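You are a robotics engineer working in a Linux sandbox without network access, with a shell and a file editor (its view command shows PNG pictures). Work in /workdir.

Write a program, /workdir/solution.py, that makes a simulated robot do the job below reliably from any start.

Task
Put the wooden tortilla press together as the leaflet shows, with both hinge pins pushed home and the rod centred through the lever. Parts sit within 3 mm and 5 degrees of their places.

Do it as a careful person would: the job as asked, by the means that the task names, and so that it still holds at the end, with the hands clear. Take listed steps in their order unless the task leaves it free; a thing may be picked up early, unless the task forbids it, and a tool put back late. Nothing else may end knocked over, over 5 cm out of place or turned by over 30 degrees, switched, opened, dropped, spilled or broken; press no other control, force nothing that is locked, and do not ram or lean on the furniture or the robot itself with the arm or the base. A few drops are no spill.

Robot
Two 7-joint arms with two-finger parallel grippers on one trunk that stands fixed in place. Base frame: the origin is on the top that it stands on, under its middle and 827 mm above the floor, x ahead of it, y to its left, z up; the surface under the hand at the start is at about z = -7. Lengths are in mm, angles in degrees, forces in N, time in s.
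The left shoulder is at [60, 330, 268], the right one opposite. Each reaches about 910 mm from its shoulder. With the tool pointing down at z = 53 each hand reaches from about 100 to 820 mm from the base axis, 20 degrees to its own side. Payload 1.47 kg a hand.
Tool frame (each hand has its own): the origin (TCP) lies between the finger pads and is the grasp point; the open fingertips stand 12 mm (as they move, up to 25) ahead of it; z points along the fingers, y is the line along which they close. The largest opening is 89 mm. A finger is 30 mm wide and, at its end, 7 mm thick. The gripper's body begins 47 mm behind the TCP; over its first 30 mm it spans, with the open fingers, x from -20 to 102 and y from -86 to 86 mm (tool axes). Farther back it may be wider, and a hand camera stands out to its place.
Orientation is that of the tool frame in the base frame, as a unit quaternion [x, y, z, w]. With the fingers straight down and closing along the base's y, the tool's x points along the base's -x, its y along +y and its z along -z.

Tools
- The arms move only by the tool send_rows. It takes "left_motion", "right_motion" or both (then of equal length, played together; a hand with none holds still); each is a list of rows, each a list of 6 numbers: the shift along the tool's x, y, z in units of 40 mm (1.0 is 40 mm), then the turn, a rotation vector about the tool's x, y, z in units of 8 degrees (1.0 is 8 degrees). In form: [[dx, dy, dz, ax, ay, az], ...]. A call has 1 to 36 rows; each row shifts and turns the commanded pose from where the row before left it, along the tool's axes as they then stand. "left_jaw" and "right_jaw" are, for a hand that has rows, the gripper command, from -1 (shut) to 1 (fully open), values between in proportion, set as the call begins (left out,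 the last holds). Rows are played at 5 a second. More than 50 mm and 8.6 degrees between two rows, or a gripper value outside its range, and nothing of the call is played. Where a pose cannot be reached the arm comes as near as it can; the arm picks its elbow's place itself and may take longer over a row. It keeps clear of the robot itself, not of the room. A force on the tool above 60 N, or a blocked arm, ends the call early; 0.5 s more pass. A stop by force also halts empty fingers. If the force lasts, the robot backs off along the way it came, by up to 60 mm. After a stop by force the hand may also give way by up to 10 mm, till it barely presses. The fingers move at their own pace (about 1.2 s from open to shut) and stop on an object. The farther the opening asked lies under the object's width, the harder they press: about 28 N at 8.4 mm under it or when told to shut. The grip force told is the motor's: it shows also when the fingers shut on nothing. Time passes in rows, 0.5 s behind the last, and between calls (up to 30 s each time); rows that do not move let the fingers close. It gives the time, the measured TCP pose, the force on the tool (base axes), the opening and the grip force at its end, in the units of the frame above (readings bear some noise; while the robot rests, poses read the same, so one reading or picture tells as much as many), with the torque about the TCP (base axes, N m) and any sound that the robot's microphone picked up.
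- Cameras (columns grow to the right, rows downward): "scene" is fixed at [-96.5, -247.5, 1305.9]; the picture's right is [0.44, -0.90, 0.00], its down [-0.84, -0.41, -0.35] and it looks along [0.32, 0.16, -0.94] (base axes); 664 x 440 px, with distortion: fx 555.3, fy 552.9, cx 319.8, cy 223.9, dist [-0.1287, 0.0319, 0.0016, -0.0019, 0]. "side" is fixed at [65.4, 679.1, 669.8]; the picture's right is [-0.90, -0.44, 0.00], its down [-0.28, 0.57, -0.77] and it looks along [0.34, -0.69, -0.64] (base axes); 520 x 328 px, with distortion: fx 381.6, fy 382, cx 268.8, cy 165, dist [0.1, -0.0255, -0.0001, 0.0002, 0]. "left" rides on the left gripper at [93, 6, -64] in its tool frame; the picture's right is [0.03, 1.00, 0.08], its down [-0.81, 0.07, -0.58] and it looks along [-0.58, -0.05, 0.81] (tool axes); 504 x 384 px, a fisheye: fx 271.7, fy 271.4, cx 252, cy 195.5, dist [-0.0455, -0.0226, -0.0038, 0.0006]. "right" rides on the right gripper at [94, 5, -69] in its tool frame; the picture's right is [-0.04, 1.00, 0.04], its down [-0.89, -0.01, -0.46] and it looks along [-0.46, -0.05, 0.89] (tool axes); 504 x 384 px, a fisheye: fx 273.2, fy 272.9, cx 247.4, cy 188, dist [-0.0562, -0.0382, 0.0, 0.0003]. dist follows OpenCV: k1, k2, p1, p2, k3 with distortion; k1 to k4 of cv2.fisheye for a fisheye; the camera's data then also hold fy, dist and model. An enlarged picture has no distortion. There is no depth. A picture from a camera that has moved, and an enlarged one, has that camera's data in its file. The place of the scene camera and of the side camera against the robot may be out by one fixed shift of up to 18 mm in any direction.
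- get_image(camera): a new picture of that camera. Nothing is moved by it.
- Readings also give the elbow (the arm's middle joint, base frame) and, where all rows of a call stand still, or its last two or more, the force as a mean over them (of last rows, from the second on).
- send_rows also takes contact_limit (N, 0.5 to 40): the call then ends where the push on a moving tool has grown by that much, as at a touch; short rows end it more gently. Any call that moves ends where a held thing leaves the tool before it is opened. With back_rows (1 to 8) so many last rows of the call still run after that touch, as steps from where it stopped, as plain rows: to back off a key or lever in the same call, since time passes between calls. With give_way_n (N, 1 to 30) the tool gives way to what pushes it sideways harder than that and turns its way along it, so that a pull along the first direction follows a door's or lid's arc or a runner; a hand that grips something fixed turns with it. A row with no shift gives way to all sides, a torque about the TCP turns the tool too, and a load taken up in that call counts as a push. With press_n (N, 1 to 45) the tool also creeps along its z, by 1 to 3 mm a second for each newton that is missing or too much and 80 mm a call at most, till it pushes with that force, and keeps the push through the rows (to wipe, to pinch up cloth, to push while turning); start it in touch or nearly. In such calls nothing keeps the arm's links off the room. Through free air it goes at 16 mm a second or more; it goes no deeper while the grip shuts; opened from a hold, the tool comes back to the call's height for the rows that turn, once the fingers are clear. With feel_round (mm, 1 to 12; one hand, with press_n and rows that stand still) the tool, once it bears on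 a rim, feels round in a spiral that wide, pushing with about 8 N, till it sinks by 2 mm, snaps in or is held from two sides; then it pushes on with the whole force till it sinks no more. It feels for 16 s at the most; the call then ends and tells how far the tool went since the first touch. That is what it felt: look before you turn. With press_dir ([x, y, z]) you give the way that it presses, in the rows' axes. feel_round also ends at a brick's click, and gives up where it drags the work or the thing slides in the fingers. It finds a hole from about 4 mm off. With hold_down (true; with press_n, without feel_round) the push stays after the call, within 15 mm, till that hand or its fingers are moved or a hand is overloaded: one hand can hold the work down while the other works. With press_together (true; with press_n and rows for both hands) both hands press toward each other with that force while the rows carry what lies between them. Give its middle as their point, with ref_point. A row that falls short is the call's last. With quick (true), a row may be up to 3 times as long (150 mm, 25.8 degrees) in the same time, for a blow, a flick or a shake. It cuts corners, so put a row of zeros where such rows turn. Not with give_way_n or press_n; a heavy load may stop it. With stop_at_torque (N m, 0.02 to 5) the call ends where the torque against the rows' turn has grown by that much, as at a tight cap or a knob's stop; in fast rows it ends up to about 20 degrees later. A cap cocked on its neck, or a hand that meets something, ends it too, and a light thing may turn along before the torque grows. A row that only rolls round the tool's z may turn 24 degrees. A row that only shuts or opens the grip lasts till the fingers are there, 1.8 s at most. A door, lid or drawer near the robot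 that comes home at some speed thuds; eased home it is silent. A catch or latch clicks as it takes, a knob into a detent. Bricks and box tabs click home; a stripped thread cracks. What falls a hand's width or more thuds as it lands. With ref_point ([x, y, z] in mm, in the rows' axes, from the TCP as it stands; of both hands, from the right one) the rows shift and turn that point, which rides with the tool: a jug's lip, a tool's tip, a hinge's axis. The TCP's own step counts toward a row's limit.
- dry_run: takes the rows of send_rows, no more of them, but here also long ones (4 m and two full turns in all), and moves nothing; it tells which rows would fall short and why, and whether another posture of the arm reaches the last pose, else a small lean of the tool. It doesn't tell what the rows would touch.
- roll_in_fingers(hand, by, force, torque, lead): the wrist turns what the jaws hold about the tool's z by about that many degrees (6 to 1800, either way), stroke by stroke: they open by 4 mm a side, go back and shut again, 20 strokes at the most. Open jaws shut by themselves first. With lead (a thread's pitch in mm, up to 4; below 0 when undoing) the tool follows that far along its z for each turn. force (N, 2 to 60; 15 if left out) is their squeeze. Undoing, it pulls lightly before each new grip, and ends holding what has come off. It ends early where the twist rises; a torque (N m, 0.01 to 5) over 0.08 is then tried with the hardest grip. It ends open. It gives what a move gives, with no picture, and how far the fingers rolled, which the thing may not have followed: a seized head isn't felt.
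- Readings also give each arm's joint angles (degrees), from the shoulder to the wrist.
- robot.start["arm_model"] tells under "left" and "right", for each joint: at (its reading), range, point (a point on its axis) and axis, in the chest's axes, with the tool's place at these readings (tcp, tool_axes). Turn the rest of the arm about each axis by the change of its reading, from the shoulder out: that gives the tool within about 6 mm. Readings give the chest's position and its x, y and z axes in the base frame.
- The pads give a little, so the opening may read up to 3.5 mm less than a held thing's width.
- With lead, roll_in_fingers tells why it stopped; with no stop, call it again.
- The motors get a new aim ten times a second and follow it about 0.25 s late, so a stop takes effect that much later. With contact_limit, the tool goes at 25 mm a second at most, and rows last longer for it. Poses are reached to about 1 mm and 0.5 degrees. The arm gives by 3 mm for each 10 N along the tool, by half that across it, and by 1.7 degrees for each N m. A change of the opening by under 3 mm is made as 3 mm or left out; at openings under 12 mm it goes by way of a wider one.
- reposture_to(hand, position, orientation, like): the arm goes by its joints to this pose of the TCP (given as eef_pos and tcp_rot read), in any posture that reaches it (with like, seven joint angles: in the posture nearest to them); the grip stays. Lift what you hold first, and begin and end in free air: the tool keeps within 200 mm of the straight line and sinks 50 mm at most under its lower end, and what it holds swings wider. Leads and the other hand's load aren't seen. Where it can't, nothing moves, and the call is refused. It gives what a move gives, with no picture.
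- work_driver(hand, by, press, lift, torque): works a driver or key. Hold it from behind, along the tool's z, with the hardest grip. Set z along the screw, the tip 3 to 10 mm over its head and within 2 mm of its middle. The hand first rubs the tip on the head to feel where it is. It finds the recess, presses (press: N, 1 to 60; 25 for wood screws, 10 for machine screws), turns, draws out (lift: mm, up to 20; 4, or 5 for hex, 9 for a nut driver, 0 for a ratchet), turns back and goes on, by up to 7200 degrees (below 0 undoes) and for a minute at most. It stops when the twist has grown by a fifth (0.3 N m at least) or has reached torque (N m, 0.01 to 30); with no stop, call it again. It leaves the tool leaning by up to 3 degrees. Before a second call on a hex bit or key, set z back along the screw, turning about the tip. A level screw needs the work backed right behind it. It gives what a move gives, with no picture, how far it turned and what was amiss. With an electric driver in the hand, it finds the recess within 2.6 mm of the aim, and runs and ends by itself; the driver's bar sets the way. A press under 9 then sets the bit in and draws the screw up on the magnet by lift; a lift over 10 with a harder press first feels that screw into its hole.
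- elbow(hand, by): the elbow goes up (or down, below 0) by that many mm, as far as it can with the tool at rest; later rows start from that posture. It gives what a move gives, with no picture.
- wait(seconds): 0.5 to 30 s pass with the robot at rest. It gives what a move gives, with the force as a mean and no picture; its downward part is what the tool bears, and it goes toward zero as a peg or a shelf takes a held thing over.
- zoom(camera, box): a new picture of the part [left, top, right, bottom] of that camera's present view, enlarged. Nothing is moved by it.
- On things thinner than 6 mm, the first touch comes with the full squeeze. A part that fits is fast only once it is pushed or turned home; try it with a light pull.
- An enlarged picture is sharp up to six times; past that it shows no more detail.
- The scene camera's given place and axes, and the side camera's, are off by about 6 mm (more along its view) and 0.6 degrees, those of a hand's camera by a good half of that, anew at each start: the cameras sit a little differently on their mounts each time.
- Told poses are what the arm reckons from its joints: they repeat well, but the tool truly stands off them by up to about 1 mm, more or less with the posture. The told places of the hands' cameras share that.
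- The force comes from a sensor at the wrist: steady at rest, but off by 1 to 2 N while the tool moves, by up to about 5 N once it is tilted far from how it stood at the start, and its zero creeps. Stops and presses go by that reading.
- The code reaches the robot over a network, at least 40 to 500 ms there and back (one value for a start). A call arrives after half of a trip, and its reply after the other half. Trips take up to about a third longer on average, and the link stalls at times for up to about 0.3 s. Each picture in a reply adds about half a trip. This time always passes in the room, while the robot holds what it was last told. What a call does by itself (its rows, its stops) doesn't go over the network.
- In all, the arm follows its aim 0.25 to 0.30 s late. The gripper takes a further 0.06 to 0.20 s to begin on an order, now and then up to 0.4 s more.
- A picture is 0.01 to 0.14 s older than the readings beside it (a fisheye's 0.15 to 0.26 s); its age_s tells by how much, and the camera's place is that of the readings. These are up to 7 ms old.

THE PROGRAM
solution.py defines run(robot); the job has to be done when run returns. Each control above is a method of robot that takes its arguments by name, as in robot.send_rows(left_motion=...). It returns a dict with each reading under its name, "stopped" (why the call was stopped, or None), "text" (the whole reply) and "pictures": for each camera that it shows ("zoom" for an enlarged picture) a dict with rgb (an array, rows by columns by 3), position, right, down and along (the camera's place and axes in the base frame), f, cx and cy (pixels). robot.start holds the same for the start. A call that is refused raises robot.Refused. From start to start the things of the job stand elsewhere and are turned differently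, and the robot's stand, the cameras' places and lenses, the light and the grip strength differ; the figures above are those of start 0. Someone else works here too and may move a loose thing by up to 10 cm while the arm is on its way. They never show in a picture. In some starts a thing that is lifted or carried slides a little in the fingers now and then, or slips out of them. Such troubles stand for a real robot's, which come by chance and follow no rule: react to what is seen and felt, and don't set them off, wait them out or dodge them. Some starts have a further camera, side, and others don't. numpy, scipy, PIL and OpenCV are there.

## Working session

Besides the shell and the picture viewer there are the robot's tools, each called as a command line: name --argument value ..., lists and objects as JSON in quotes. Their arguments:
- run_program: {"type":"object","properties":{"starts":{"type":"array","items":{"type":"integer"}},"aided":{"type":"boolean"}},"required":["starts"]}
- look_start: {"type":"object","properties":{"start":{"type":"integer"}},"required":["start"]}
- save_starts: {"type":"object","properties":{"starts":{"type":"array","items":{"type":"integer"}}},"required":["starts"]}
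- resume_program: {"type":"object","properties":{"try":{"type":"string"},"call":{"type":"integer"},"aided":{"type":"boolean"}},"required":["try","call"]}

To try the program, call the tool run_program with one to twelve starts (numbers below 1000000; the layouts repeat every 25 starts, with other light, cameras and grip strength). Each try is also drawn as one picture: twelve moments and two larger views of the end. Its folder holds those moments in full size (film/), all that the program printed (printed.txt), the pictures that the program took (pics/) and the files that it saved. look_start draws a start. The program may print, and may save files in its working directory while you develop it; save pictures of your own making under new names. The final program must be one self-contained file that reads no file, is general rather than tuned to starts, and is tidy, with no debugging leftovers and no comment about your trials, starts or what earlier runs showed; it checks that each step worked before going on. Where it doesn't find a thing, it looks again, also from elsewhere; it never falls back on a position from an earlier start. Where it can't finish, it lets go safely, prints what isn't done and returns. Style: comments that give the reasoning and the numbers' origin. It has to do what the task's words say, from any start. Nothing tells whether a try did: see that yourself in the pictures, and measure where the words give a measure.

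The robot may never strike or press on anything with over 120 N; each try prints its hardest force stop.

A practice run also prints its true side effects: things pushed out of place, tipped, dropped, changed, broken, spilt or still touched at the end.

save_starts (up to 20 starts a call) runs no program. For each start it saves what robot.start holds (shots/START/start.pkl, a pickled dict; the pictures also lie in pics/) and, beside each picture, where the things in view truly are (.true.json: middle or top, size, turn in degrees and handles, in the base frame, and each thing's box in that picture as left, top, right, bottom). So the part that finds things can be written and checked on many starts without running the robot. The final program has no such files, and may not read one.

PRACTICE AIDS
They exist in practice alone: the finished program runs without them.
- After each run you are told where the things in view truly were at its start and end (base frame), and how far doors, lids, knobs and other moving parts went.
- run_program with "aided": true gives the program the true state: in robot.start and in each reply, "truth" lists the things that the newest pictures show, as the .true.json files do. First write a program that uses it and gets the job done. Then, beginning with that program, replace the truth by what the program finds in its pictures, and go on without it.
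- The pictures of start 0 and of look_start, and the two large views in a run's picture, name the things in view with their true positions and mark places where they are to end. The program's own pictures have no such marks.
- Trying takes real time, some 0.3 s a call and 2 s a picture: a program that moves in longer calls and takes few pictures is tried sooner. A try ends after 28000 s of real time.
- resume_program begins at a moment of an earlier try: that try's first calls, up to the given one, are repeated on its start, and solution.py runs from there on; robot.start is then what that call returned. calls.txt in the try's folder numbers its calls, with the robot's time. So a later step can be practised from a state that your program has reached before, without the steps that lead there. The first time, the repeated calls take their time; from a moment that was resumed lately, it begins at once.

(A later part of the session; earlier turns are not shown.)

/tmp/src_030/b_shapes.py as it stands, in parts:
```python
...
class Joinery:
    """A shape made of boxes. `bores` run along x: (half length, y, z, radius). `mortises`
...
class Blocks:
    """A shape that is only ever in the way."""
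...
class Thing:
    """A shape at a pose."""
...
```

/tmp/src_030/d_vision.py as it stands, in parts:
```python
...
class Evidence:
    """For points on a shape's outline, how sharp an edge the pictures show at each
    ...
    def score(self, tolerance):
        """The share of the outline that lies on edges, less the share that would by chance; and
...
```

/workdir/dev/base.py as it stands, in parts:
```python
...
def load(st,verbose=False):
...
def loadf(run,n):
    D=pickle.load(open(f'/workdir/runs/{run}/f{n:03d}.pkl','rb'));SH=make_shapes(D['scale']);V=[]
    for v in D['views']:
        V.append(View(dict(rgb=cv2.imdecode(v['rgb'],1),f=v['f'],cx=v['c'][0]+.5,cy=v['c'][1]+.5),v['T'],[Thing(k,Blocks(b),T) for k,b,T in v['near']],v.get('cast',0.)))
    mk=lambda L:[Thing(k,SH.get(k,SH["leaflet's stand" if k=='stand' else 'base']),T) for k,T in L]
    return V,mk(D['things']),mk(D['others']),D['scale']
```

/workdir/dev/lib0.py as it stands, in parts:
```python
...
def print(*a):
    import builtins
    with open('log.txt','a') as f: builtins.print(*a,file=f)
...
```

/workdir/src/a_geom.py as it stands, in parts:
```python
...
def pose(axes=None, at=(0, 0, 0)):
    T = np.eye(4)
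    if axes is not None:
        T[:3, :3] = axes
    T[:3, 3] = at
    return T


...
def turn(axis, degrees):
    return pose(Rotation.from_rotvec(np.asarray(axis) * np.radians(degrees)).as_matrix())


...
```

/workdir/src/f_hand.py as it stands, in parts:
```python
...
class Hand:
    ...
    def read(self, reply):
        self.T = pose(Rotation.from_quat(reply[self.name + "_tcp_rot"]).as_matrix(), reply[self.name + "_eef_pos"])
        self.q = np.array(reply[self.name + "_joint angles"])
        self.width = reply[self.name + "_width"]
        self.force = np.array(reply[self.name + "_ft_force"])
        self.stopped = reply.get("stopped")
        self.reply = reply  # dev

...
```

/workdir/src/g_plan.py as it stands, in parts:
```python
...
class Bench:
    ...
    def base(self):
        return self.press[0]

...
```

View /workdir/v/a1.png

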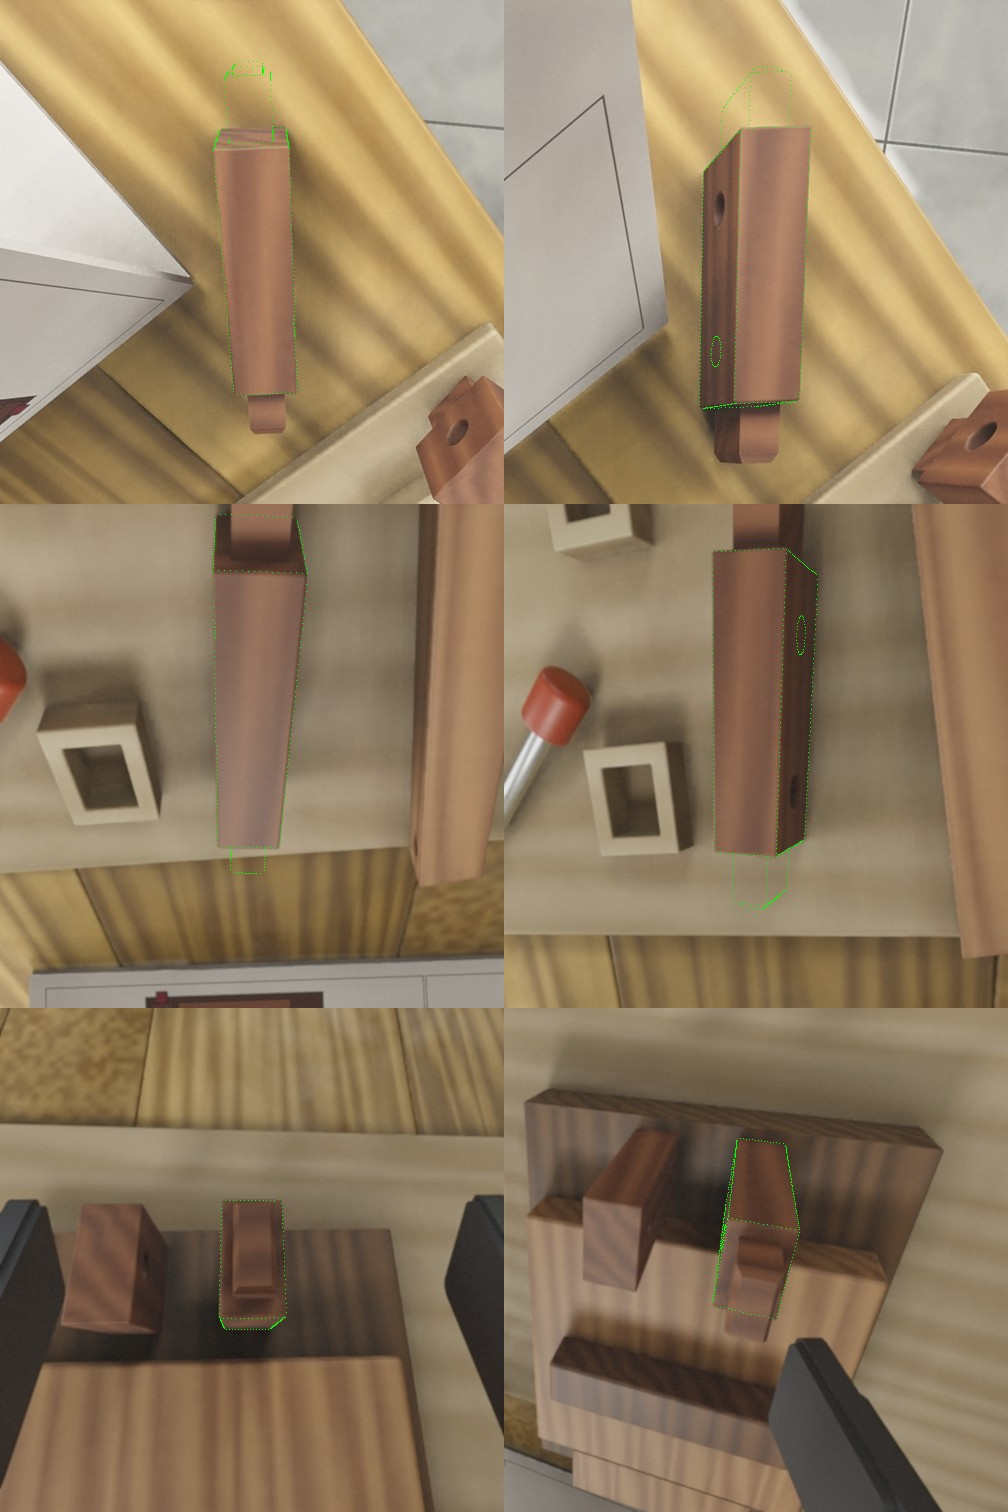

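```bash
cd /workdir && cat src/d_vision.py
```

```text
# ---------------------------------------------------------------------------
# Fitting shapes to the edges in pictures
# ---------------------------------------------------------------------------

def camera_pose(picture):
    axes = np.stack([picture["right"], picture["down"], picture["along"]], 1)
    return pose(Rotation.from_matrix(axes).as_matrix(), picture["position"])


class View:
    """An enlarged (so undistorted) picture from a hand's camera."""

    # Brightness and two colour differences of the logarithm: shade drops out of the last
    # two, and they count double because the wood's grain is mostly in the first.
    MIX = np.array([[0.3, 0.5, 0.2], [2.0, -2.0, 0.0], [0.0, 1.2, -1.2]], np.float32)
    LOG = np.log(np.arange(256, dtype=np.float32) + 15)  # the 15 damps the noise in the dark

    def __init__(self, picture, T, near=(), cast=0.0):
        self.T, self.near, self.f = T, list(near), picture["f"]  # near: the gripper and its load
        self.centre = np.array([picture["cx"], picture["cy"]]) - 0.5  # told from the pixel's corner
        self.rgb, self.cast = np.ascontiguousarray(picture["rgb"], np.uint8), np.float32(cast)

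    def pixels(self, points):
        p = carry(inv(self.T), points)
        return p[..., :2] / np.maximum(p[..., 2:], 1.0) * self.f + self.centre

    def shows(self, points, others=()):
        """Which points are in the frame and hidden neither by the hand nor by a thing."""
        uv = self.pixels(points)
        seen = ((uv > 5) & (uv < np.array(self.rgb.shape[1::-1]) - 6)).all(1)
        seen[seen] = ~hidden(points[seen], self.T[:3, 3], self.near + list(others))
        return seen

    def sample(self, uv):
        grid = uv.reshape(len(uv), -1, 2).astype(np.float32)
        rgb = cv2.remap(self.rgb, grid, None, cv2.INTER_LINEAR, borderMode=cv2.BORDER_REPLICATE)
        return cv2.transform(cv2.LUT(rgb, self.LOG), self.MIX).reshape(uv.shape[:-1] + (3,)) - self.cast


def paints(colours):
    """How red and how grey (steel, paper) colours are, 0 to 1. The first colour difference exceeds
    the second by at most 0.9 in wood and at least 1.1 in the red paint; no wood is colourless."""
    red = np.clip(0.5 + (colours[..., 1] - colours[..., 2] - 1.0) / 0.4, 0, 1)
    grey = np.clip(1.5 - (np.abs(colours[..., 1]) / 2 + np.abs(colours[..., 2])) / 0.25, 0, 1)
    return np.stack([red, grey], -1)


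class Evidence:
    """For points on a shape's outline, how sharp an edge the pictures show at each
    distance across it."""

    def __init__(self, shape, T, views, reach, others=(), most=260):
        self.bin = min(0.1, reach / 30)
        self.across = np.arange(-round(reach / self.bin), round(reach / self.bin) + 1) * self.bin
        parts = [self._look(shape, T, view, reach, others, most) for view in views]
        parts = [p for p in parts if p] or [(np.empty((0, 3)),) * 2 + (np.empty(0), np.empty((0, len(self.across))))]
        self.points, self.normals, self.pixel, self.edges = (np.concatenate(p) for p in zip(*parts))

    def _look(self, shape, T, view, reach, others, most):
        eye = carry(inv(T), view.T[:3, 3])
        lines = shape.outline(eye)
        lines = lines[view.shows(carry(T, lines[:, :3]), others)]
        normals = np.cross(unit(lines[:, :3] - eye), lines[:, 3:])
        keep = np.flatnonzero(np.linalg.norm(normals, axis=1) > 0.25)  # not seen end on
        if len(keep) < 6:
            return None
        keep = keep[np.linspace(0, len(keep) - 1, min(most, len(keep))).astype(int)]
        points, normals = lines[keep, :3], unit(normals[keep])
        uv = view.pixels(carry(T, points))
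        along = unit(view.pixels(carry(T, points + 0.1 * lines[keep, 3:])) - uv)
        across = along[:, ::-1] * [1, -1]
        per_mm = ((view.pixels(carry(T, points + 0.1 * normals)) - uv) * across).sum(1) / 0.1
        across, pixel = across * np.sign(per_mm)[:, None], 1 / np.abs(per_mm)
        span = int(reach / pixel.min()) + 7
        grid = uv[:, None, None] + np.arange(-span, span + 1)[:, None, None] * across[:, None, None] \
            + np.arange(-3, 4, 1.5)[:, None] * along[:, None, None]
        profile = view.sample(grid).mean(2)
        # Grain and shadows are soft: what is as steep at three times the blur is no edge.
        fine, soft = (np.linalg.norm(gaussian_filter1d(profile, blur, axis=1, order=1, mode="nearest"), axis=2)
                      for blur in (0.9, 2.7))
        before, here, after = fine[:, :-2], fine[:, 1:-1], fine[:, 2:]
        i, k = np.nonzero((here >= before) & (here > after))
        bend = np.minimum(before[i, k] - 2 * here[i, k] + after[i, k], -1e-9)
        place = (k + 1 - span + 0.5 * (before[i, k] - after[i, k]) / bend) * pixel[i]
        sharp = np.maximum(here[i, k] - soft[i, k + 1], 0) ** 2
        column = np.round((place - self.across[0]) / self.bin).astype(int)
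        inside = (column >= 0) & (column < len(self.across))
        edges = np.zeros((len(points), len(self.across)), np.float32)
        edges[i[inside], column[inside]] = (sharp / (sharp + 0.02 ** 2))[inside]  # half at a 10 % step
        return points, normals, pixel, edges

    def slopes(self, about):
        """How far each point moves across its edge per mm, per degree and per % of size."""
        arm = self.points - about
        return np.c_[self.normals, np.radians(np.cross(arm, self.normals)), (arm * self.normals).sum(1) / 100]

    def near(self, tolerance):
        return maximum_filter1d(self.edges, 2 * round(tolerance / self.bin) + 1, axis=1)

    def score(self, tolerance):
        """The share of the outline that lies on edges, less the share that would by chance; and
        the same for its worse half by corners, which is low where only a side or two happen to fit."""
        if len(self.points) < 15:
            return 0.0, 0.0
        near = self.near(tolerance)
        chance = near[:, np.abs(self.across) > 2 * tolerance].mean()
        on_edge = (near[:, len(self.across) // 2] - chance) / (1 - chance)
        corner = (self.points > self.points.mean(0)) @ (1, 2, 4)
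        by_corner = np.bincount(corner, on_edge)[corner] / np.bincount(corner)[corner]
        return float(on_edge.mean()), float(np.sort(by_corner)[:len(corner) // 2].mean())

    def search(self, slopes, random):
        """The step, in units of its spread, that puts most points on edges: a cloud of
        guesses that is drawn together round its best."""
        some = np.linspace(0, len(slopes) - 1, min(450, len(slopes))).astype(int)
        moves = (slopes[some] / self.bin).astype(np.float32)
        size = np.sqrt((slopes ** 2).sum(1).mean())
        guesses = random.normal(size=(4000, slopes.shape[1]))
        guesses[0] = 0
        for scatter in (0.4, 0.25, 0.15, 0.08, 0.04):
            tolerance = max(0.6 * scatter * size, 0.7 * np.median(self.pixel))
            table = gaussian_filter1d(self.near(tolerance)[some], tolerance / self.bin / 2, axis=1)
            table[:, [0, -1]] = table.mean(1, keepdims=True)
            columns = guesses.astype(np.float32) @ moves.T + len(self.across) / 2
            columns = np.clip(columns, 0, len(self.across) - 1).astype(np.int32)
            merit = table[np.arange(len(some)), columns].mean(1) - 0.002 * (guesses ** 2).sum(1)
            best = guesses[np.argsort(-merit)[:40]]
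            guesses = np.repeat(best, 30, 0)
            guesses += scatter * random.normal(size=guesses.shape) * random.random((len(guesses), 1))
        return best[0]

    def settle(self, slopes, step, home, window):
        """Robust least squares from `step` onto the nearest edges, held lightly at `home`."""
        rows = np.arange(len(slopes))
        for narrow in (1.0, 0.7, 0.5, 0.4):
            width = np.maximum(window * narrow, self.pixel)
            off = self.across - (slopes @ step)[:, None]
            column = (self.edges * np.exp(-0.5 * (off / width[:, None]) ** 2)).argmax(1)
            found, sharp = self.across[column], self.edges[rows, column]
            for _ in range(3):
                # Neighbouring points err alike, so each counts as if good to 0.5 mm + 2 pixels.
                weight = sharp / (1 + ((found - slopes @ step) / width) ** 2) ** 2 / (0.5 + 2 * self.pixel) ** 2
                step = np.linalg.solve((slopes.T * weight) @ slopes + np.eye(len(step)),
                                       (slopes.T * weight) @ found + home)
        return step


def freedom(T, frame, shifts, turns, size=0.0):
    """Spreads (mm along and degrees about the axes of `frame`, % of size) as the columns
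    of the steps that a shape at pose T may take."""
    axes = T[:3, :3].T @ frame[:3, :3]
    steps = np.zeros((7, 7))
    steps[:3, :3], steps[3:6, 3:6], steps[6, 6] = axes * shifts, axes * turns, size
    return steps


Fit = namedtuple("Fit", "T score worse_half paint size")
FOUND = 0.4  # from near by, a shape that is there scores 0.5 to 0.9, one that is not under 0.35
PAINTED = 0.1  # the least vote on its paint, which runs from -1 to 1


def painted(shape, T):
    """The points at which a shape at a pose shows paint, and which. Steel on end mirrors the table instead."""
    shown = shape.paint[(shape.paint[:, 3] == RED) | (abs(T[2, 0]) < 0.6)]
    return carry(T, shown[:, :3]), shown[:, 3].astype(int)


def paint_votes(points, paint, views, others):
    """For each point the views' votes on whether it shows its paint (1) or not (-1), and how many were cast."""
    votes, voters = np.zeros(len(points)), 0
    for view in views if len(points) else ():
        seen = view.shows(points, others)
        votes += seen * (2 * paints(view.sample(view.pixels(points)))[np.arange(len(points)), paint] - 1)
        voters += seen.sum()
    return votes, voters


def fit(shape, T, views, spread, others=(), about=(0, 0, 0), tolerance=0.6, search=True, most=260):
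    """Move a shape from pose T, within `spread` about its point `about`, onto the edges in
    the views. Gives its pose, its scores (0 chance, 1 all edges there) and a size factor."""
    random = np.random.default_rng(0)
    gone, about, size = np.zeros(spread.shape[1]), np.array(about, float), 1.0
    for rough in ([True] if search else []) + [False]:
        reach = 5 * tolerance + (3 * np.abs(spread[:3]).max() + 1.5 * np.abs(spread[3:6]).max()) * rough
        seen = Evidence(shape, T, views, reach, others, most)
        if len(seen.points) < 15:
            return Fit(T, 0.0, 0.0, 0.0, 1.0)
        slopes = seen.slopes(about) @ spread
        step = seen.search(slopes, random) if rough else np.r_[np.zeros(len(gone) - 1), gone[-1]]
        step = seen.settle(slopes, step, -np.r_[gone[:-1], 0], 1.6 * tolerance)
        move = spread @ step
        T, size = T @ pose(at=about) @ nudge(move) @ pose(at=-about), 1 + move[6] / 100
        gone = np.r_[gone[:-1] + step[:-1], step[-1]]
    votes, voters = paint_votes(*painted(shape, T), views, others)
    score, worse_half = Evidence(shape, T, views, 6 * tolerance, others, most).score(tolerance)
    paint = votes.sum() / max(voters, 1)
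    score += 0.15 * paint  # shiny steel has soft edges
    return Fit(T, score, worse_half, paint if len(votes) else 1.0, size)


def fit_firmly(shape, T, views, tight, loose, *args, **options):
    """A fit within a tight spread, unless a loose one is clearly better: given room that it
    doesn't need, a shape may settle on the wrong one of two close edges."""
    first = fit(shape, T, views, tight, *args, **options)
    second = fit(shape, T, views, loose, *args, **options)
    return second if second.score > first.score + 0.07 else first


def lengthwise(shape, T, views, others):
    """A round part's sides fit wherever it is along its axis, so slide its first stripe onto its paint."""
    start, end, paint = shape.paint[0, 0] - 1, shape.paint[11, 0] + 1, int(shape.paint[0, 3])
    slides = np.arange(-50, 50, 0.25)
    votes, _ = paint_votes(carry(T, np.outer(np.arange(start - 50, end + 51, 0.25), X)), paint, views, others)
    merit = np.convolve(votes, np.ones(round((end - start) / 0.25)), "valid")[:len(slides)]
    return T @ shift(slides[np.argmax(gaussian_filter1d(merit, 4) - 0.05 * np.abs(slides))])
```

```bash
cd /workdir && cat src/e_detect.py; sed -n 160,224p src/b_shapes.py; cat dev/t_re.py dev/base.py
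```

```text
# ---------------------------------------------------------------------------
# Finding things on the table
# ---------------------------------------------------------------------------

class Chart:
    """Views from above, merged into one map for each height: only what really is at that
    height coincides in all of them. A map's layers are edges of eight directions, red and steel."""

    CELL = 2.0
    CORNER, CELLS = np.array([40.0, -520.0]), np.array([380, 520])  # all that the hands can reach

    def __init__(self, views):
        self.maps = {}
        self.sheets = [self._sheet(view) for view in views]

    def _sheet(self, view):
        """A view's layers on the plane z = 0, and a last one that tells where it sees anything."""
        eye, ray = view.T[:3, 3], view.T[:3, :3] @ np.r_[(len(view.rgb) / 2 - view.centre) / view.f, 1]
        corner = (eye - ray * eye[2] / ray[2])[:2] - 330
        grid = np.dstack([*(np.mgrid[:660, :660] + corner[:, None, None]), np.zeros((660, 660))])
        image = view.sample(view.pixels(grid))
        steepness = []
        for blur in (2.4, 0.8):
            dx, dy = np.gradient(cv2.GaussianBlur(image, None, blur), axis=(0, 1))
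            steepness.append(np.sqrt((dx ** 2 + dy ** 2).sum(2)))
        sharp = np.maximum(steepness[1] - steepness[0], 0) ** 2
        doubled = np.arctan2(*(cv2.GaussianBlur(a.sum(2), None, 1.2) for a in (-2 * dx * dy, dy ** 2 - dx ** 2)))
        layers = [sharp / (sharp + 0.02 ** 2) * np.maximum(np.cos(doubled - k * np.pi / 4), 0) ** 2 for k in range(8)]
        layers = [cv2.dilate(layer, np.ones((3, 3))) for layer in layers] + list(np.moveaxis(paints(image), 2, 0))
        layers = np.dstack([cv2.GaussianBlur(a, None, 1.0) - cv2.blur(a, (41, 41)) for a in layers])[::2, ::2]
        seen = view.shows(grid[3::6, 3::6].reshape(-1, 3)).reshape(110, 110).astype(np.float32)
        seen = cv2.resize(cv2.erode(seen, np.ones((3, 3))), (330, 330))[..., None]
        return eye, corner, (100 * np.dstack([layers * seen, seen])).astype(np.int16)

    def map(self, z):
        """The layers at a height, in percent."""
        z = 4 * round(z / 4)
        if z not in self.maps:
            total = 0
            for eye, corner, sheet in self.sheets:
                spread = eye[2] / (eye[2] - z)
                x, y = (eye[:2] + (self.CORNER - eye[:2]) * spread - corner) / self.CELL
                total += cv2.warpAffine(sheet, np.array([[spread, 0, y], [0, spread, x]]), self.CELLS[::-1],
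                                        flags=cv2.INTER_LINEAR | cv2.WARP_INVERSE_MAP)
            # Where few views agree that counts for less.
            self.maps[z] = np.moveaxis(total[..., :-1] / (total[..., -1:] / np.float32(100) + 0.7), 2, 0).astype(np.int8, "C")
        return self.maps[z]

    def places(self, shape, rest, count):
        """The likeliest (merit, pose) of a shape, turned about z and shifted from its pose `rest`."""
        lines = shape.outline(carry(inv(rest), rest[:3, 3] + 400 * Z))
        lines = lines[carry(rest, lines[:, :3])[:, 2] < 160]  # higher up the views hardly overlap
        lines = lines[np.linspace(0, len(lines) - 1, int(np.clip(len(lines) / 8, 40, 120))).astype(int)]
        ways = lines[:, 3:] @ rest[:3, :3].T
        points, bearings = carry(rest, lines[:, :3]), np.degrees(np.arctan2(ways[:, 1], ways[:, 0]))
        spots, paint = painted(shape, rest)
        points = np.r_[points, spots]
        maps = [self.map(z) for z in points[:, 2]]
        best, yaws = np.zeros(self.CELLS, np.int16), np.zeros(self.CELLS)
        radius = max(np.linalg.norm(points[:, :2], axis=1).max(), 25)
        for yaw in np.arange(0, 360, np.degrees(4 / radius)):  # steps of 4 mm at the rim
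            cells = np.round(carry(turn(Z, yaw), points)[:, :2] / self.CELL).astype(int)
            (x0, y0), (x1, y1) = (-cells.min(0)).clip(0), self.CELLS - cells.max(0).clip(0)
            if x0 < x1 and y0 < y1:
                total = np.zeros((x1 - x0, y1 - y0), np.int16)
                directions = np.round((bearings + yaw) / 22.5).astype(int) % 8
                for layers, (x, y), k in zip(maps, cells, np.r_[directions, 8 + paint]):
                    total += layers[k, x0 + x:x1 + x, y0 + y:y1 + y]
                better = total > best[x0:x1, y0:y1]
                best[x0:x1, y0:y1][better], yaws[x0:x1, y0:y1][better] = total[better], yaw
        peaks = np.argwhere((best == cv2.dilate(best, np.ones((7, 7)))) & (best > 0))
        peaks = peaks[np.argsort(-best[tuple(peaks.T)])[:count]]
        return [(best[x, y] / len(points), shift(*(self.CORNER + self.CELL * np.array([x, y]))) @ turn(Z, yaws[x, y]) @ rest)
                for x, y in peaks]


KIT = {"plate": 1, "lever": 1, "pin": 2, "rod": 1, "tall post": 2, "short post": 2}  # the plainest to see first


class Stocktaking:
    """Puts on the bench what some views from above show. The chart proposes places, a fit in
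    the views themselves decides, and what has been found rules out its room for the rest."""

    SEEN = 0.3  # from so far off, things score less than FOUND

    def __init__(self, bench, overviews):
        self.bench, self.overviews, self.views = bench, overviews, sum(overviews, [])
        self.chart = Chart(self.views)

    def reconcile(self, shape, T, size=0.0):
        """The arms disagree by up to 2 mm, which a fit in the views of both takes for 3 mm of height.
        So fit a shape in each overview alone, and shift the views till it is in one place in all."""
        fits = [(fit(shape, T, views, freedom(T, pose(), (2, 2, 3), (0, 0, 0.4), size), tolerance=0.7), views)
                for views in self.overviews]
        note("  reconcile", *[(round(f.score, 2), round(f.size, 4), f.T[:3, 3]) for f, _ in fits])  # dev
        fits = [(found, views) for found, views in fits if found.score > FOUND]
        if not fits:
            return T, 1.0
        T = T @ nudge(np.mean([offset(T, found.T) for found, _ in fits], 0))
        for found, views in fits:
            for view in views:
                change = pose(at=(T - found.T)[:3, 3])
                view.T, view.near = change @ view.T, [thing.at(change @ thing.T) for thing in view.near]
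        self.chart = Chart(self.views)
        return T, np.mean([found.size for found, _ in fits])

    def fitted(self, shape, T, kind, size=0.0, leaning=False):
        points = carry(T, shape.outline(carry(inv(T), T[:3, 3] + 400 * Z))[::9, :3])
        shares = np.array([view.shows(points).mean() for view in self.views])
        views = [self.views[i] for i in np.argsort(-shares)[:None if kind == "board" else 8] if shares[i]]
        spin = 170 / np.ptp(points, axis=0).max()
        flat = freedom(T, pose(), (2.5, 2.5, 0.7 + 1.5 * size), (0, 0, max(spin, 0.5)), size)
        others = self.bench.things(self.bench.press if kind == "base" else ())
        if kind == "leaflet":
            return fit(shape, T, views, freedom(T, T, (8, 2, 2), (2, 1, 1)), others, tolerance=1.2)
        if leaning:
            T = fit(shape, T, views, freedom(T, pose(), 3, min(2.5 * spin, 8)), others, tolerance=0.9, most=120).T
            return fit(shape, T, views, freedom(T, pose(), 1.5, min(spin, 4)), others, tolerance=0.9, most=120)
        if kind in ROUND:  # which may lie across an edge
            return fit_firmly(shape, T, views, flat, freedom(T, pose(), 3, 1.5 * spin), others, tolerance=0.9, most=120)
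        return fit(shape, T, views, flat, others, tolerance=0.9, most=120 if "post" in kind else 260)

    def likeliest(self, shape, rests, count):
        places = [place for rest in rests for place in self.chart.places(shape, rest, count)]
        return [T for _, T in sorted(places, key=lambda place: -place[0])]

    def sized(self, kind, guesses, doubt):
        """The best fit from some guesses of pose and of the kit's size, and the size by that fit."""
        found, s = max(((self.fitted(make_shapes(s)[kind], T, kind, doubt), s) for T, s in guesses),
                       key=lambda pair: pair[0].score)
        note("  sized", kind, round(found.score, 2), s * found.size, found.T[:3, 3])  # dev
        return found, round(s * found.size, 4)

    def size_up(self):
        """The base tells the table's height, which is within 1 cm of z = -7, and the kit's size;
        the board, being three times as long, then tells that size better."""
        bench = self.bench
        guesses = sorted(((*place, s) for s in np.arange(0.9, 1.09, 0.03) for z in (10, 18, 26)
                          for place in self.chart.places(make_shapes(s)["base"], shift(z=z), 1)), key=lambda g: -g[0])
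        base, s = self.sized("base", [(T, s) for _, T, s in guesses[:3]], 1.5)
        base, s = self.sized("base", [(base.T @ turn(Z, flip), s + more) for flip in (0, 180) for more in (-0.01, 0, 0.01)], 0.7)
        if base.score < self.SEEN:
            return False
        place, size = self.reconcile(make_shapes(s)["base"], base.T, 0.5)
        s = round(s * size, 4)
        board, board_size = self.sized("board", [(T, s + more) for more in (-0.006, 0, 0.006) for T in self.likeliest(
            make_shapes(s + more)["board"], [shift(z=place[2, 3] - 15 * s)], 1)], 0.3)
        s = board_size if board.score > FOUND else s
        bench.scale, bench.shapes, bench.table = s, make_shapes(s), place[2, 3] - 25 * s
        bench.press = [Thing("base", bench.shapes["base"], place)]
        return True

    def find_press(self):
        bench, shape = self.bench, Group(self.bench.press)
        guesses = [bench.base.T] + self.likeliest(shape, [shift(z=bench.base.T[2, 3])], 3)
        found = max((self.fitted(shape, T, "base") for T in guesses), key=lambda f: f.score)
        note("  press", round(found.score, 2), offset(bench.base.T, found.T))  # dev
        if found.score > self.SEEN:
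            bench.put_press(self.reconcile(shape, found.T)[0])
        return found.score > self.SEEN

    def can_lie(self, thing):
        """Whether a thing is borne by something and not inside anything; the board's sockets and cradles
        are hollow. The leaflet's margin looks just like the rod, which therefore has to be clear of it."""
        def gap_to(own, kinds, boxes=None):
            solids = [t.solids()[:boxes] for t in self.bench.things() if t.kind in kinds]
            return clearance(own, np.concatenate(solids)) if solids else np.inf

        whole = thing.solids()
        bottom = extent(whole)[0]
        level = thing.kind not in ROUND and np.abs(thing.T[2, :3]).max() > 0.9995  # then its middle must be borne
        foot = placed(shift(*thing.T[:2, 3], bottom), box(3, 3, (0, 1))[None]) if level else whole
        return min(bottom - self.bench.table, gap_to(foot, ("board", "base", *KIT))) < 4 \
            and min(bottom - self.bench.table, gap_to(whole, ("board",), 1), gap_to(whole, ("base", "stand", *KIT))) > -4 \
            and (thing.kind != "rod" or gap_to(whole, ("stand",)) > 12)

    def guesses(self, kind, leaning):
        """Where a thing may be: in one of its seats, or on the table or on something flat."""
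        bench, shape = self.bench, self.bench.shapes[kind]
        board = bench.table + 10 * bench.scale
        if kind == "board":
            return self.likeliest(shape, [shift(z=board)], 2)
        if kind == "leaflet":  # leaning back, away from the robot
            return [T for T in self.likeliest(shape, [shift(z=bench.table) @ turn(X, 63)], 60) if T[0, 1] > 0.3][:8]
        levels = [bench.table, board] + [t.T[2, 3] + t.shape.boxes[0, 1, 2] for t in bench.things()
                                         if t.kind in ("base", "plate")]
        levels += [board + 15 * bench.scale] * leaning  # on the sockets
        levels += [extent(t.solids())[1] for t in bench.things() if (t.kind, kind) == ("plate", "lever")]
        rests = [raised(T, z) for T in (leaning_poses if leaning else resting_poses)(kind, shape) for z in levels]
        rests += [shift(z=board + CRADLES[2] * bench.scale)] * (kind == "rod")
        lying = (T for T in self.likeliest(shape, rests, 30) if self.can_lie(Thing(kind, shape, T)))
        seats = [bench.base.T @ seat.T for seat in bench.seats() if seat.kind == kind]
        if kind in ROUND:
            seats = [lengthwise(shape, T @ shift(x), self.views, bench.things()) for T in seats for x in (-40, 40)]
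        return seats + list(itertools.islice(lying, 30 if leaning or "post" in kind else 12))

    def background(self, thing):
        """The score of a thing in the first survey's views, if no such part lay there: then it is a figment."""
        views, parts = self.bench.at_first
        if any(part.kind == thing.kind and gap(part.T, thing.T)[0] < 15 for part in parts):
            return 0.0
        spread = freedom(thing.T, pose(), 1, 1)
        return max(0.0, fit(thing.shape, thing.T, views, spread, tolerance=0.9, search=False, most=120).score)

    def candidates(self, kind, leaning=False):
        """The things of a kind that the views bear out, each with its merit; most real ones have over 1."""
        bench, shape = self.bench, self.bench.shapes[kind]
        for T in self.guesses(kind, leaning):
            found = self.fitted(shape, T, kind, leaning=leaning)
            thing = Thing(kind, shape, upright(kind, found.T))
            possible = kind not in KIT or self.can_lie(thing) or bench.seat_of(thing)
            if possible and found.score > self.SEEN and found.paint > PAINTED:
                doubts = sum(t.kind == kind and gap(t.T, found.T)[0] < 8 for t in bench.doubted)
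                seated = kind in FLAT and bool(bench.seat_of(thing))
                # A shadow can look just like the rod, but it does not lie in the cradles.
                cradled = any(np.linalg.norm(carry(t.T, CRADLES * bench.scale) - found.T[:3, 3]) < 20
                              for t in bench.fixed if (t.kind, kind) == ("board", "rod"))
                # With more freedom, a shape fits better by chance too.
                merit = found.score + found.worse_half + (found.paint - 1) / 2 - 0.2 * leaning
                thing.why = round(found.score, 2), round(found.worse_half, 2), round(found.paint, 2), leaning  # dev
                yield merit + cradled + 0.3 * seated - 0.7 * doubts - self.background(thing), thing

    def find(self, kind, wanted):
        """Put up to so many things of a kind on the bench; tells whether all were found."""
        bench, candidates, chosen = self.bench, [], []
        for leaning in (False, True)[:1 + (kind in KIT)]:
            if sum(merit > 1 for merit, _ in chosen) >= wanted:
                break
            candidates, chosen = candidates + list(self.candidates(kind, leaning)), []
            for merit, thing in sorted(candidates, key=lambda candidate: -candidate[0]):
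                if all(t.kind != kind or gap(t.T, thing.T)[0] > 15 for t in bench.press + [t for _, t in chosen]):
                    chosen.append((merit, thing))
        for k, (merit, thing) in enumerate(chosen[:wanted + 1]): note("  cand", kind, wanted - k, round(merit, 2), *thing.why, thing.T[:3, 3], thing.T[2, :3])  # dev
        for _, thing in chosen[:wanted]:
            (bench.loose if kind in KIT else bench.fixed).append(thing)
            bench.fixed += [Thing("stand", bench.shapes["leaflet's stand"], thing.T)] * (kind == "leaflet")
        return len(chosen) >= wanted

    def run(self):
        """Gives the kinds of things that were not found."""
        bench = self.bench
        bench.fixed, bench.loose = [], []
        if not (self.find_press() if bench.press else self.size_up()):
            return ["base"]
        missing = [kind for kind, count in {"board": 1, "leaflet": 1, **KIT}.items()
                   if not self.find(kind, count - sum(t.kind == kind for t in bench.press))]
        if not missing and not bench.at_first[0]:
            bench.at_first = self.views, [thing.at(thing.T) for thing in bench.things()]
        return missing


class Lines:
    """Edges that are always in sight."""

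    paint = dabs(1, ())

    def __init__(self, segments):
        self.lines = np.vstack([dots(a, b, 0.5) for a, b in segments])

    def outline(self, eye):
        return self.lines


class Thing:
    """A shape at a pose."""

    def __init__(self, kind, shape, T):
        self.kind, self.shape, self.T = kind, shape, T

    def at(self, T):
        return Thing(self.kind, self.shape, T)

    def solids(self):
        return placed(self.T, self.shape.boxes)

    def hides(self, points, eye):
        back = inv(self.T)
        return behind(carry(back, points), carry(back, eye), self.shape.boxes + [[0.3], [-0.3]])


class Group:
    """Several things as one shape, in the frame of the first."""

    paint = dabs(1, ())

    def __init__(self, things):
        self.things = [t.at(inv(things[0].T) @ t.T) for t in things]

    def outline(self, eye):
        found = []
        for thing in self.things:
            lines = thing.shape.outline(carry(inv(thing.T), eye))
            lines = np.c_[carry(thing.T, lines[:, :3]), lines[:, 3:] @ thing.T[:3, :3].T]
            found.append(lines[~hidden(lines[:, :3], eye, [t for t in self.things if t is not thing])])
        return np.vstack(found)


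def hidden(points, eye, things):
    """Which points some things hide. The sight lines begin 2 mm toward the eye, or a
    thing's own support would hide its foot."""
    lifted = points + 2 * unit(eye - points)
    found = np.zeros(len(points), bool)
    for thing in things:
        found |= thing.hides(lifted, eye)
    return found


RED, GREY = 0, 1
ROUND, FLAT = ("pin", "rod"), ("plate", "lever")
CRADLES = np.array([280, -130, 14])  # the middle of the rod in its cradles, on the board


@functools.cache
def make_shapes(s):
exec(open('/workdir/dev/base.py').read())
L=[];note=lambda *a:L.append(a)
class R: pass
def redo(run,n):
    D=pickle.load(open(f'/workdir/runs/{run}/f{n:03d}.pkl','rb'));V,Th,O,s=loadf(run,n)
    r=R();r.start=pickle.load(open(f'/workdir/runs/{run}/start.pkl','rb'));j=Job(r);b=j.bench
    b.scale,b.shapes,b.table,b.press=s,make_shapes(s),D['table'],Th
    if n>1 and os.environ.get('FIRST'):
        j1,S1,_,_=redo(run,1);b.at_first=j1.bench.at_first
    ov=[];i=0
    for k in D['sizes']: ov.append(V[i:i+k]);i+=k
    L.clear();S=Stocktaking(b,ov);miss=S.run()
    return j,S,miss,D.get('truth')
if __name__=='__main__':
  for a in sys.argv[1:]:
    run,n=a.split(':');t=time.time();j,S,miss,tr=redo(run,int(n));print(a,'missing',miss,round(time.time()-t),'s')
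    for l in L:
        if 'cand' in l[0] and l[1] in KIT:
            e=min([np.linalg.norm(l[-2]-x['centre']) for x in tr or [] if KIND.get(x['name'])==l[1]],default=-1)
            if os.environ.get('ALL') or l[2]>0 and not 0<=e<4.5 or l[2]<=0 and 0<=e<4.5 or l[7] and l[2]>0: print(*l[1:],'err',round(e,1))
    pickle.dump((j.bench.scale,j.bench.table,[(t.kind,t.T) for t in j.bench.things() if t.kind!='stand']),open(f'/workdir/v/stock_{run}_{n}.pkl','wb'))
import pickle,sys,json,glob,time,os
os.environ['OMP_NUM_THREADS']='1';os.environ['OPENBLAS_NUM_THREADS']='1'
sys.path.insert(0,'/workdir');from mont import mont
for f in sorted(glob.glob('/workdir/src/[a-y]_*.py')): exec(compile(open(f).read(),f,'exec'))
np.set_printoptions(suppress=True,linewidth=170,precision=2)
I4=np.eye(4)
def readT(r,h): return pose(Rotation.from_quat(r[h+'_tcp_rot']).as_matrix(),r[h+'_eef_pos'])
KIND={'press base':'base','short hinge post':'short post','tall lever post':'tall post','hinge pin':'pin','pressing plate':'plate','press lever':'lever','lever rod':'rod','tortilla press board':'board','tortilla press leaflet':'leaflet'}
def load(st,verbose=False):
    D=pickle.load(open(f'/workdir/runs/010_start{st}/data.pkl','rb'));d=D['data'];out=[]
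    for h in HANDS:
        E=[e for e in d if e['h']==h]
        Ms=[inv(readT(e['read'],h))@camera_pose(e['pic']) for e in E]
        M0=Ms[0]@nudge(np.mean([offset(Ms[0],M) for M in Ms],0))
        F=[View(e['pic'],M0) for e in E if e['tag']=='finger']
        T,sc,*_=fit(open_finger_outline(88.7),I4,F,freedom(I4,M0,[2.5,2.5,5],[.3,.3,.3]),tolerance=.25)
        T,sc,*_=fit(open_finger_outline(88.7),T,F,freedom(I4,M0,[.5,.5,1],[1,1,1]),tolerance=.2,search=False)
        M=inv(T)@M0
        if verbose: print(st,h,offset(M0,M),round(sc,2))
        P=carry(T,list(itertools.product((-8,0,8),(-44.3,44.3),(-15,-5,5))));cast=np.median(np.vstack([v.sample(v.pixels(P))[v.shows(P)] for v in F]),0)*(0,1,1)
        for e in E:
            tool=camera_pose(e['pic'])@inv(M0);v=View(e['pic'],tool@M,[gripper_in_sight(tool,88.7)],cast);v.tag=e['tag'];v.h=h;out.append(v)
    truth=json.load(open(f'/workdir/shots/{st}/pics/000_scene.true.json'))['things']
    return out,truth
def overlay(v,things,others=(),k=1):
    im=cv2.resize((255*(v.rgb/255.)**0.75).astype('u1'),None,fx=k,fy=k,interpolation=cv2.INTER_CUBIC)
    for t in things:
        L=carry(t.T,t.shape.outline(carry(inv(t.T),v.T[:3,3]))[:,:3]);L=L[v.shows(L,[o for o in others if o is not t])]
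        for u in np.round((v.pixels(L)+.5)*k-.5).astype(int): im[u[1],u[0]]=(0,255,0)
    return im
def loadf(run,n):
    D=pickle.load(open(f'/workdir/runs/{run}/f{n:03d}.pkl','rb'));SH=make_shapes(D['scale']);V=[]
    for v in D['views']:
        V.append(View(dict(rgb=cv2.imdecode(v['rgb'],1),f=v['f'],cx=v['c'][0]+.5,cy=v['c'][1]+.5),v['T'],[Thing(k,Blocks(b),T) for k,b,T in v['near']],v.get('cast',0.)))
    mk=lambda L:[Thing(k,SH.get(k,SH["leaflet's stand" if k=='stand' else 'base']),T) for k,T in L]
    return V,mk(D['things']),mk(D['others']),D['scale']
```

```bash
cd /workdir && cat > dev/t_tenon.py <<'EOF'
exec(open('/workdir/dev/base.py').read())
R=[]
for f in sorted(glob.glob('/workdir/runs/0[23][027]_*/f*_refit.jpg')):
    run=f.split('/')[-2];n=int(f.split('/')[-1][1:4])
    if run[:3] not in('027','030','032'): continue
    D=pickle.load(open(f[:-10]+'.pkl','rb'))
    if 'post' not in D['things'][0][0]: continue
    V,(t,),O,s=loadf(run,n);sh=t.shape
    ten=Joinery(1,sh.boxes[1:])
    def sc(T):
        E=Evidence(ten,T,V,5,O+[Thing('b',Blocks(sh.boxes[:1]),T)]);return round(E.score(.8)[0],2),len(E.points)
    tu=t.T@pose(at=2*sh.boxes[0].mean(0))@turn(X,180)
    R.append((sc(t.T),sc(tu),run,n,t.kind,round(t.T[2,2],1)))
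print(len(R))
print('highest turned');[print(r) for r in sorted(R,key=lambda r:-r[1][0])[:40]]
print('lowest own, lying');[print(r) for r in sorted([r for r in R if abs(r[5])<.5],key=lambda r:r[0][0]-r[1][0])[:30]]
EOF
python dev/t_tenon.py | sed 's/np.float64//g'
```

```text
358
highest turned
((0.01, 126), (0.79, 63), '032_start28', 31, 'tall post', (0.0))
((0.02, 126), (0.71, 233), '032_start28', 32, 'tall post', (0.0))
((0.0, 0), (0.69, 330), '030_start28', 74, 'tall post', (1.0))
((-0.0, 131), (0.65, 177), '032_start28', 29, 'tall post', (0.0))
((0.01, 132), (0.64, 212), '032_start28', 27, 'tall post', (-0.0))
((0.01, 132), (0.58, 183), '032_start28', 26, 'tall post', (-0.0))
((0.06, 112), (0.5, 510), '030_start28', 68, 'tall post', (-0.0))
((0.07, 112), (0.48, 340), '030_start28', 67, 'tall post', (-0.0))
((0.0, 0), (0.48, 330), '032_start28', 38, 'tall post', (1.0))
((0.51, 262), (0.34, 65), '027_start9', 3, 'short post', (-0.0))
((0.48, 212), (0.28, 41), '027_start9', 2, 'short post', (-0.0))
((0.54, 195), (0.22, 43), '030_start34', 18, 'short post', (0.0))
((0.6, 273), (0.16, 196), '027_start9', 15, 'short post', (-0.0))
((0.8, 122), (0.15, 289), '027_start9', 7, 'short post', (0.0))
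((0.58, 208), (0.15, 119), '027_start9', 14, 'short post', (-0.0))
((0.5, 225), (0.13, 250), '027_start9', 68, 'tall post', (-0.0))
((0.49, 224), (0.13, 246), '032_start9', 25, 'tall post', (0.0))
((0.55, 232), (0.12, 170), '027_start8', 61, 'tall post', (0.0))
((0.0, 0), (0.11, 342), '027_start6', 99, 'short post', (1.0))
((0.48, 214), (0.11, 160), '027_start9', 67, 'tall post', (-0.0))
((0.44, 225), (0.11, 277), '030_start34', 94, 'tall post', (0.0))
((0.58, 281), (0.1, 274), '027_start8', 62, 'tall post', (0.0))
((0.52, 215), (0.1, 139), '027_start9', 17, 'short post', (-0.0))
((0.53, 244), (0.1, 73), '030_start34', 19, 'short post', (0.0))
((0.43, 229), (0.1, 274), '030_start6', 92, 'tall post', (-0.0))
((0.47, 214), (0.1, 156), '032_start9', 24, 'tall post', (0.0))
((0.0, 0), (0.09, 342), '027_start6', 98, 'short post', (1.0))
((0.0, 0), (0.09, 342), '027_start8', 100, 'tall post', (1.0))
((0.56, 256), (0.09, 266), '030_start34', 24, 'short post', (0.0))
((0.42, 215), (0.09, 173), '030_start34', 93, 'tall post', (0.0))
((0.5, 86), (0.08, 201), '027_start2', 24, 'short post', (-0.0))
((0.5, 197), (0.08, 149), '027_start9', 5, 'short post', (0.0))
((0.41, 214), (0.08, 172), '030_start6', 91, 'tall post', (-0.0))
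((0.57, 139), (0.07, 246), '027_start2', 25, 'short post', (-0.0))
((0.0, 0), (0.07, 329), '027_start2', 120, 'short post', (1.0))
((0.0, 0), (0.07, 183), '027_start25', 100, 'short post', (1.0))
((0.72, 141), (0.07, 446), '027_start9', 8, 'short post', (0.0))
((0.54, 163), (0.07, 175), '027_start9', 65, 'tall post', (-0.0))
((0.54, 242), (0.07, 236), '030_start34', 11, 'short post', (0.0))
((0.54, 205), (0.07, 165), '030_start34', 23, 'short post', (0.0))
lowest own, lying
((0.01, 126), (0.79, 63), '032_start28', 31, 'tall post', (0.0))
((0.02, 126), (0.71, 233), '032_start28', 32, 'tall post', (0.0))
((-0.0, 131), (0.65, 177), '032_start28', 29, 'tall post', (0.0))
((0.01, 132), (0.64, 212), '032_start28', 27, 'tall post', (-0.0))
((0.01, 132), (0.58, 183), '032_start28', 26, 'tall post', (-0.0))
((0.06, 112), (0.5, 510), '030_start28', 68, 'tall post', (-0.0))
((0.07, 112), (0.48, 340), '030_start28', 67, 'tall post', (-0.0))
((0.51, 262), (0.34, 65), '027_start9', 3, 'short post', (-0.0))
((0.48, 212), (0.28, 41), '027_start9', 2, 'short post', (-0.0))
((0.54, 195), (0.22, 43), '030_start34', 18, 'short post', (0.0))
((0.42, 215), (0.09, 173), '030_start34', 93, 'tall post', (0.0))
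((0.41, 214), (0.08, 172), '030_start6', 91, 'tall post', (-0.0))
((0.43, 229), (0.1, 274), '030_start6', 92, 'tall post', (-0.0))
((0.33, 323), (0.0, 138), '030_start34', 88, 'tall post', (0.0))
((0.44, 225), (0.11, 277), '030_start34', 94, 'tall post', (0.0))
((0.49, 224), (0.13, 246), '032_start9', 25, 'tall post', (0.0))
((0.48, 214), (0.11, 160), '027_start9', 67, 'tall post', (-0.0))
((0.5, 225), (0.13, 250), '027_start9', 68, 'tall post', (-0.0))
((0.47, 214), (0.1, 156), '032_start9', 24, 'tall post', (0.0))
((0.43, 232), (0.04, 175), '027_start8', 64, 'tall post', (0.0))
((0.41, 453), (0.0, 170), '030_start34', 89, 'tall post', (0.0))
((0.5, 86), (0.08, 201), '027_start2', 24, 'short post', (-0.0))
((0.5, 197), (0.08, 149), '027_start9', 5, 'short post', (0.0))
((0.52, 215), (0.1, 139), '027_start9', 17, 'short post', (-0.0))
((0.58, 208), (0.15, 119), '027_start9', 14, 'short post', (-0.0))
((0.55, 232), (0.12, 170), '027_start8', 61, 'tall post', (0.0))
((0.53, 244), (0.1, 73), '030_start34', 19, 'short post', (0.0))
((0.6, 273), (0.16, 196), '027_start9', 15, 'short post', (-0.0))
((0.42, 287), (-0.02, 131), '032_start9', 19, 'tall post', (0.0))
((0.51, 117), (0.06, 302), '030_start6', 17, 'short post', (0.0))
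```

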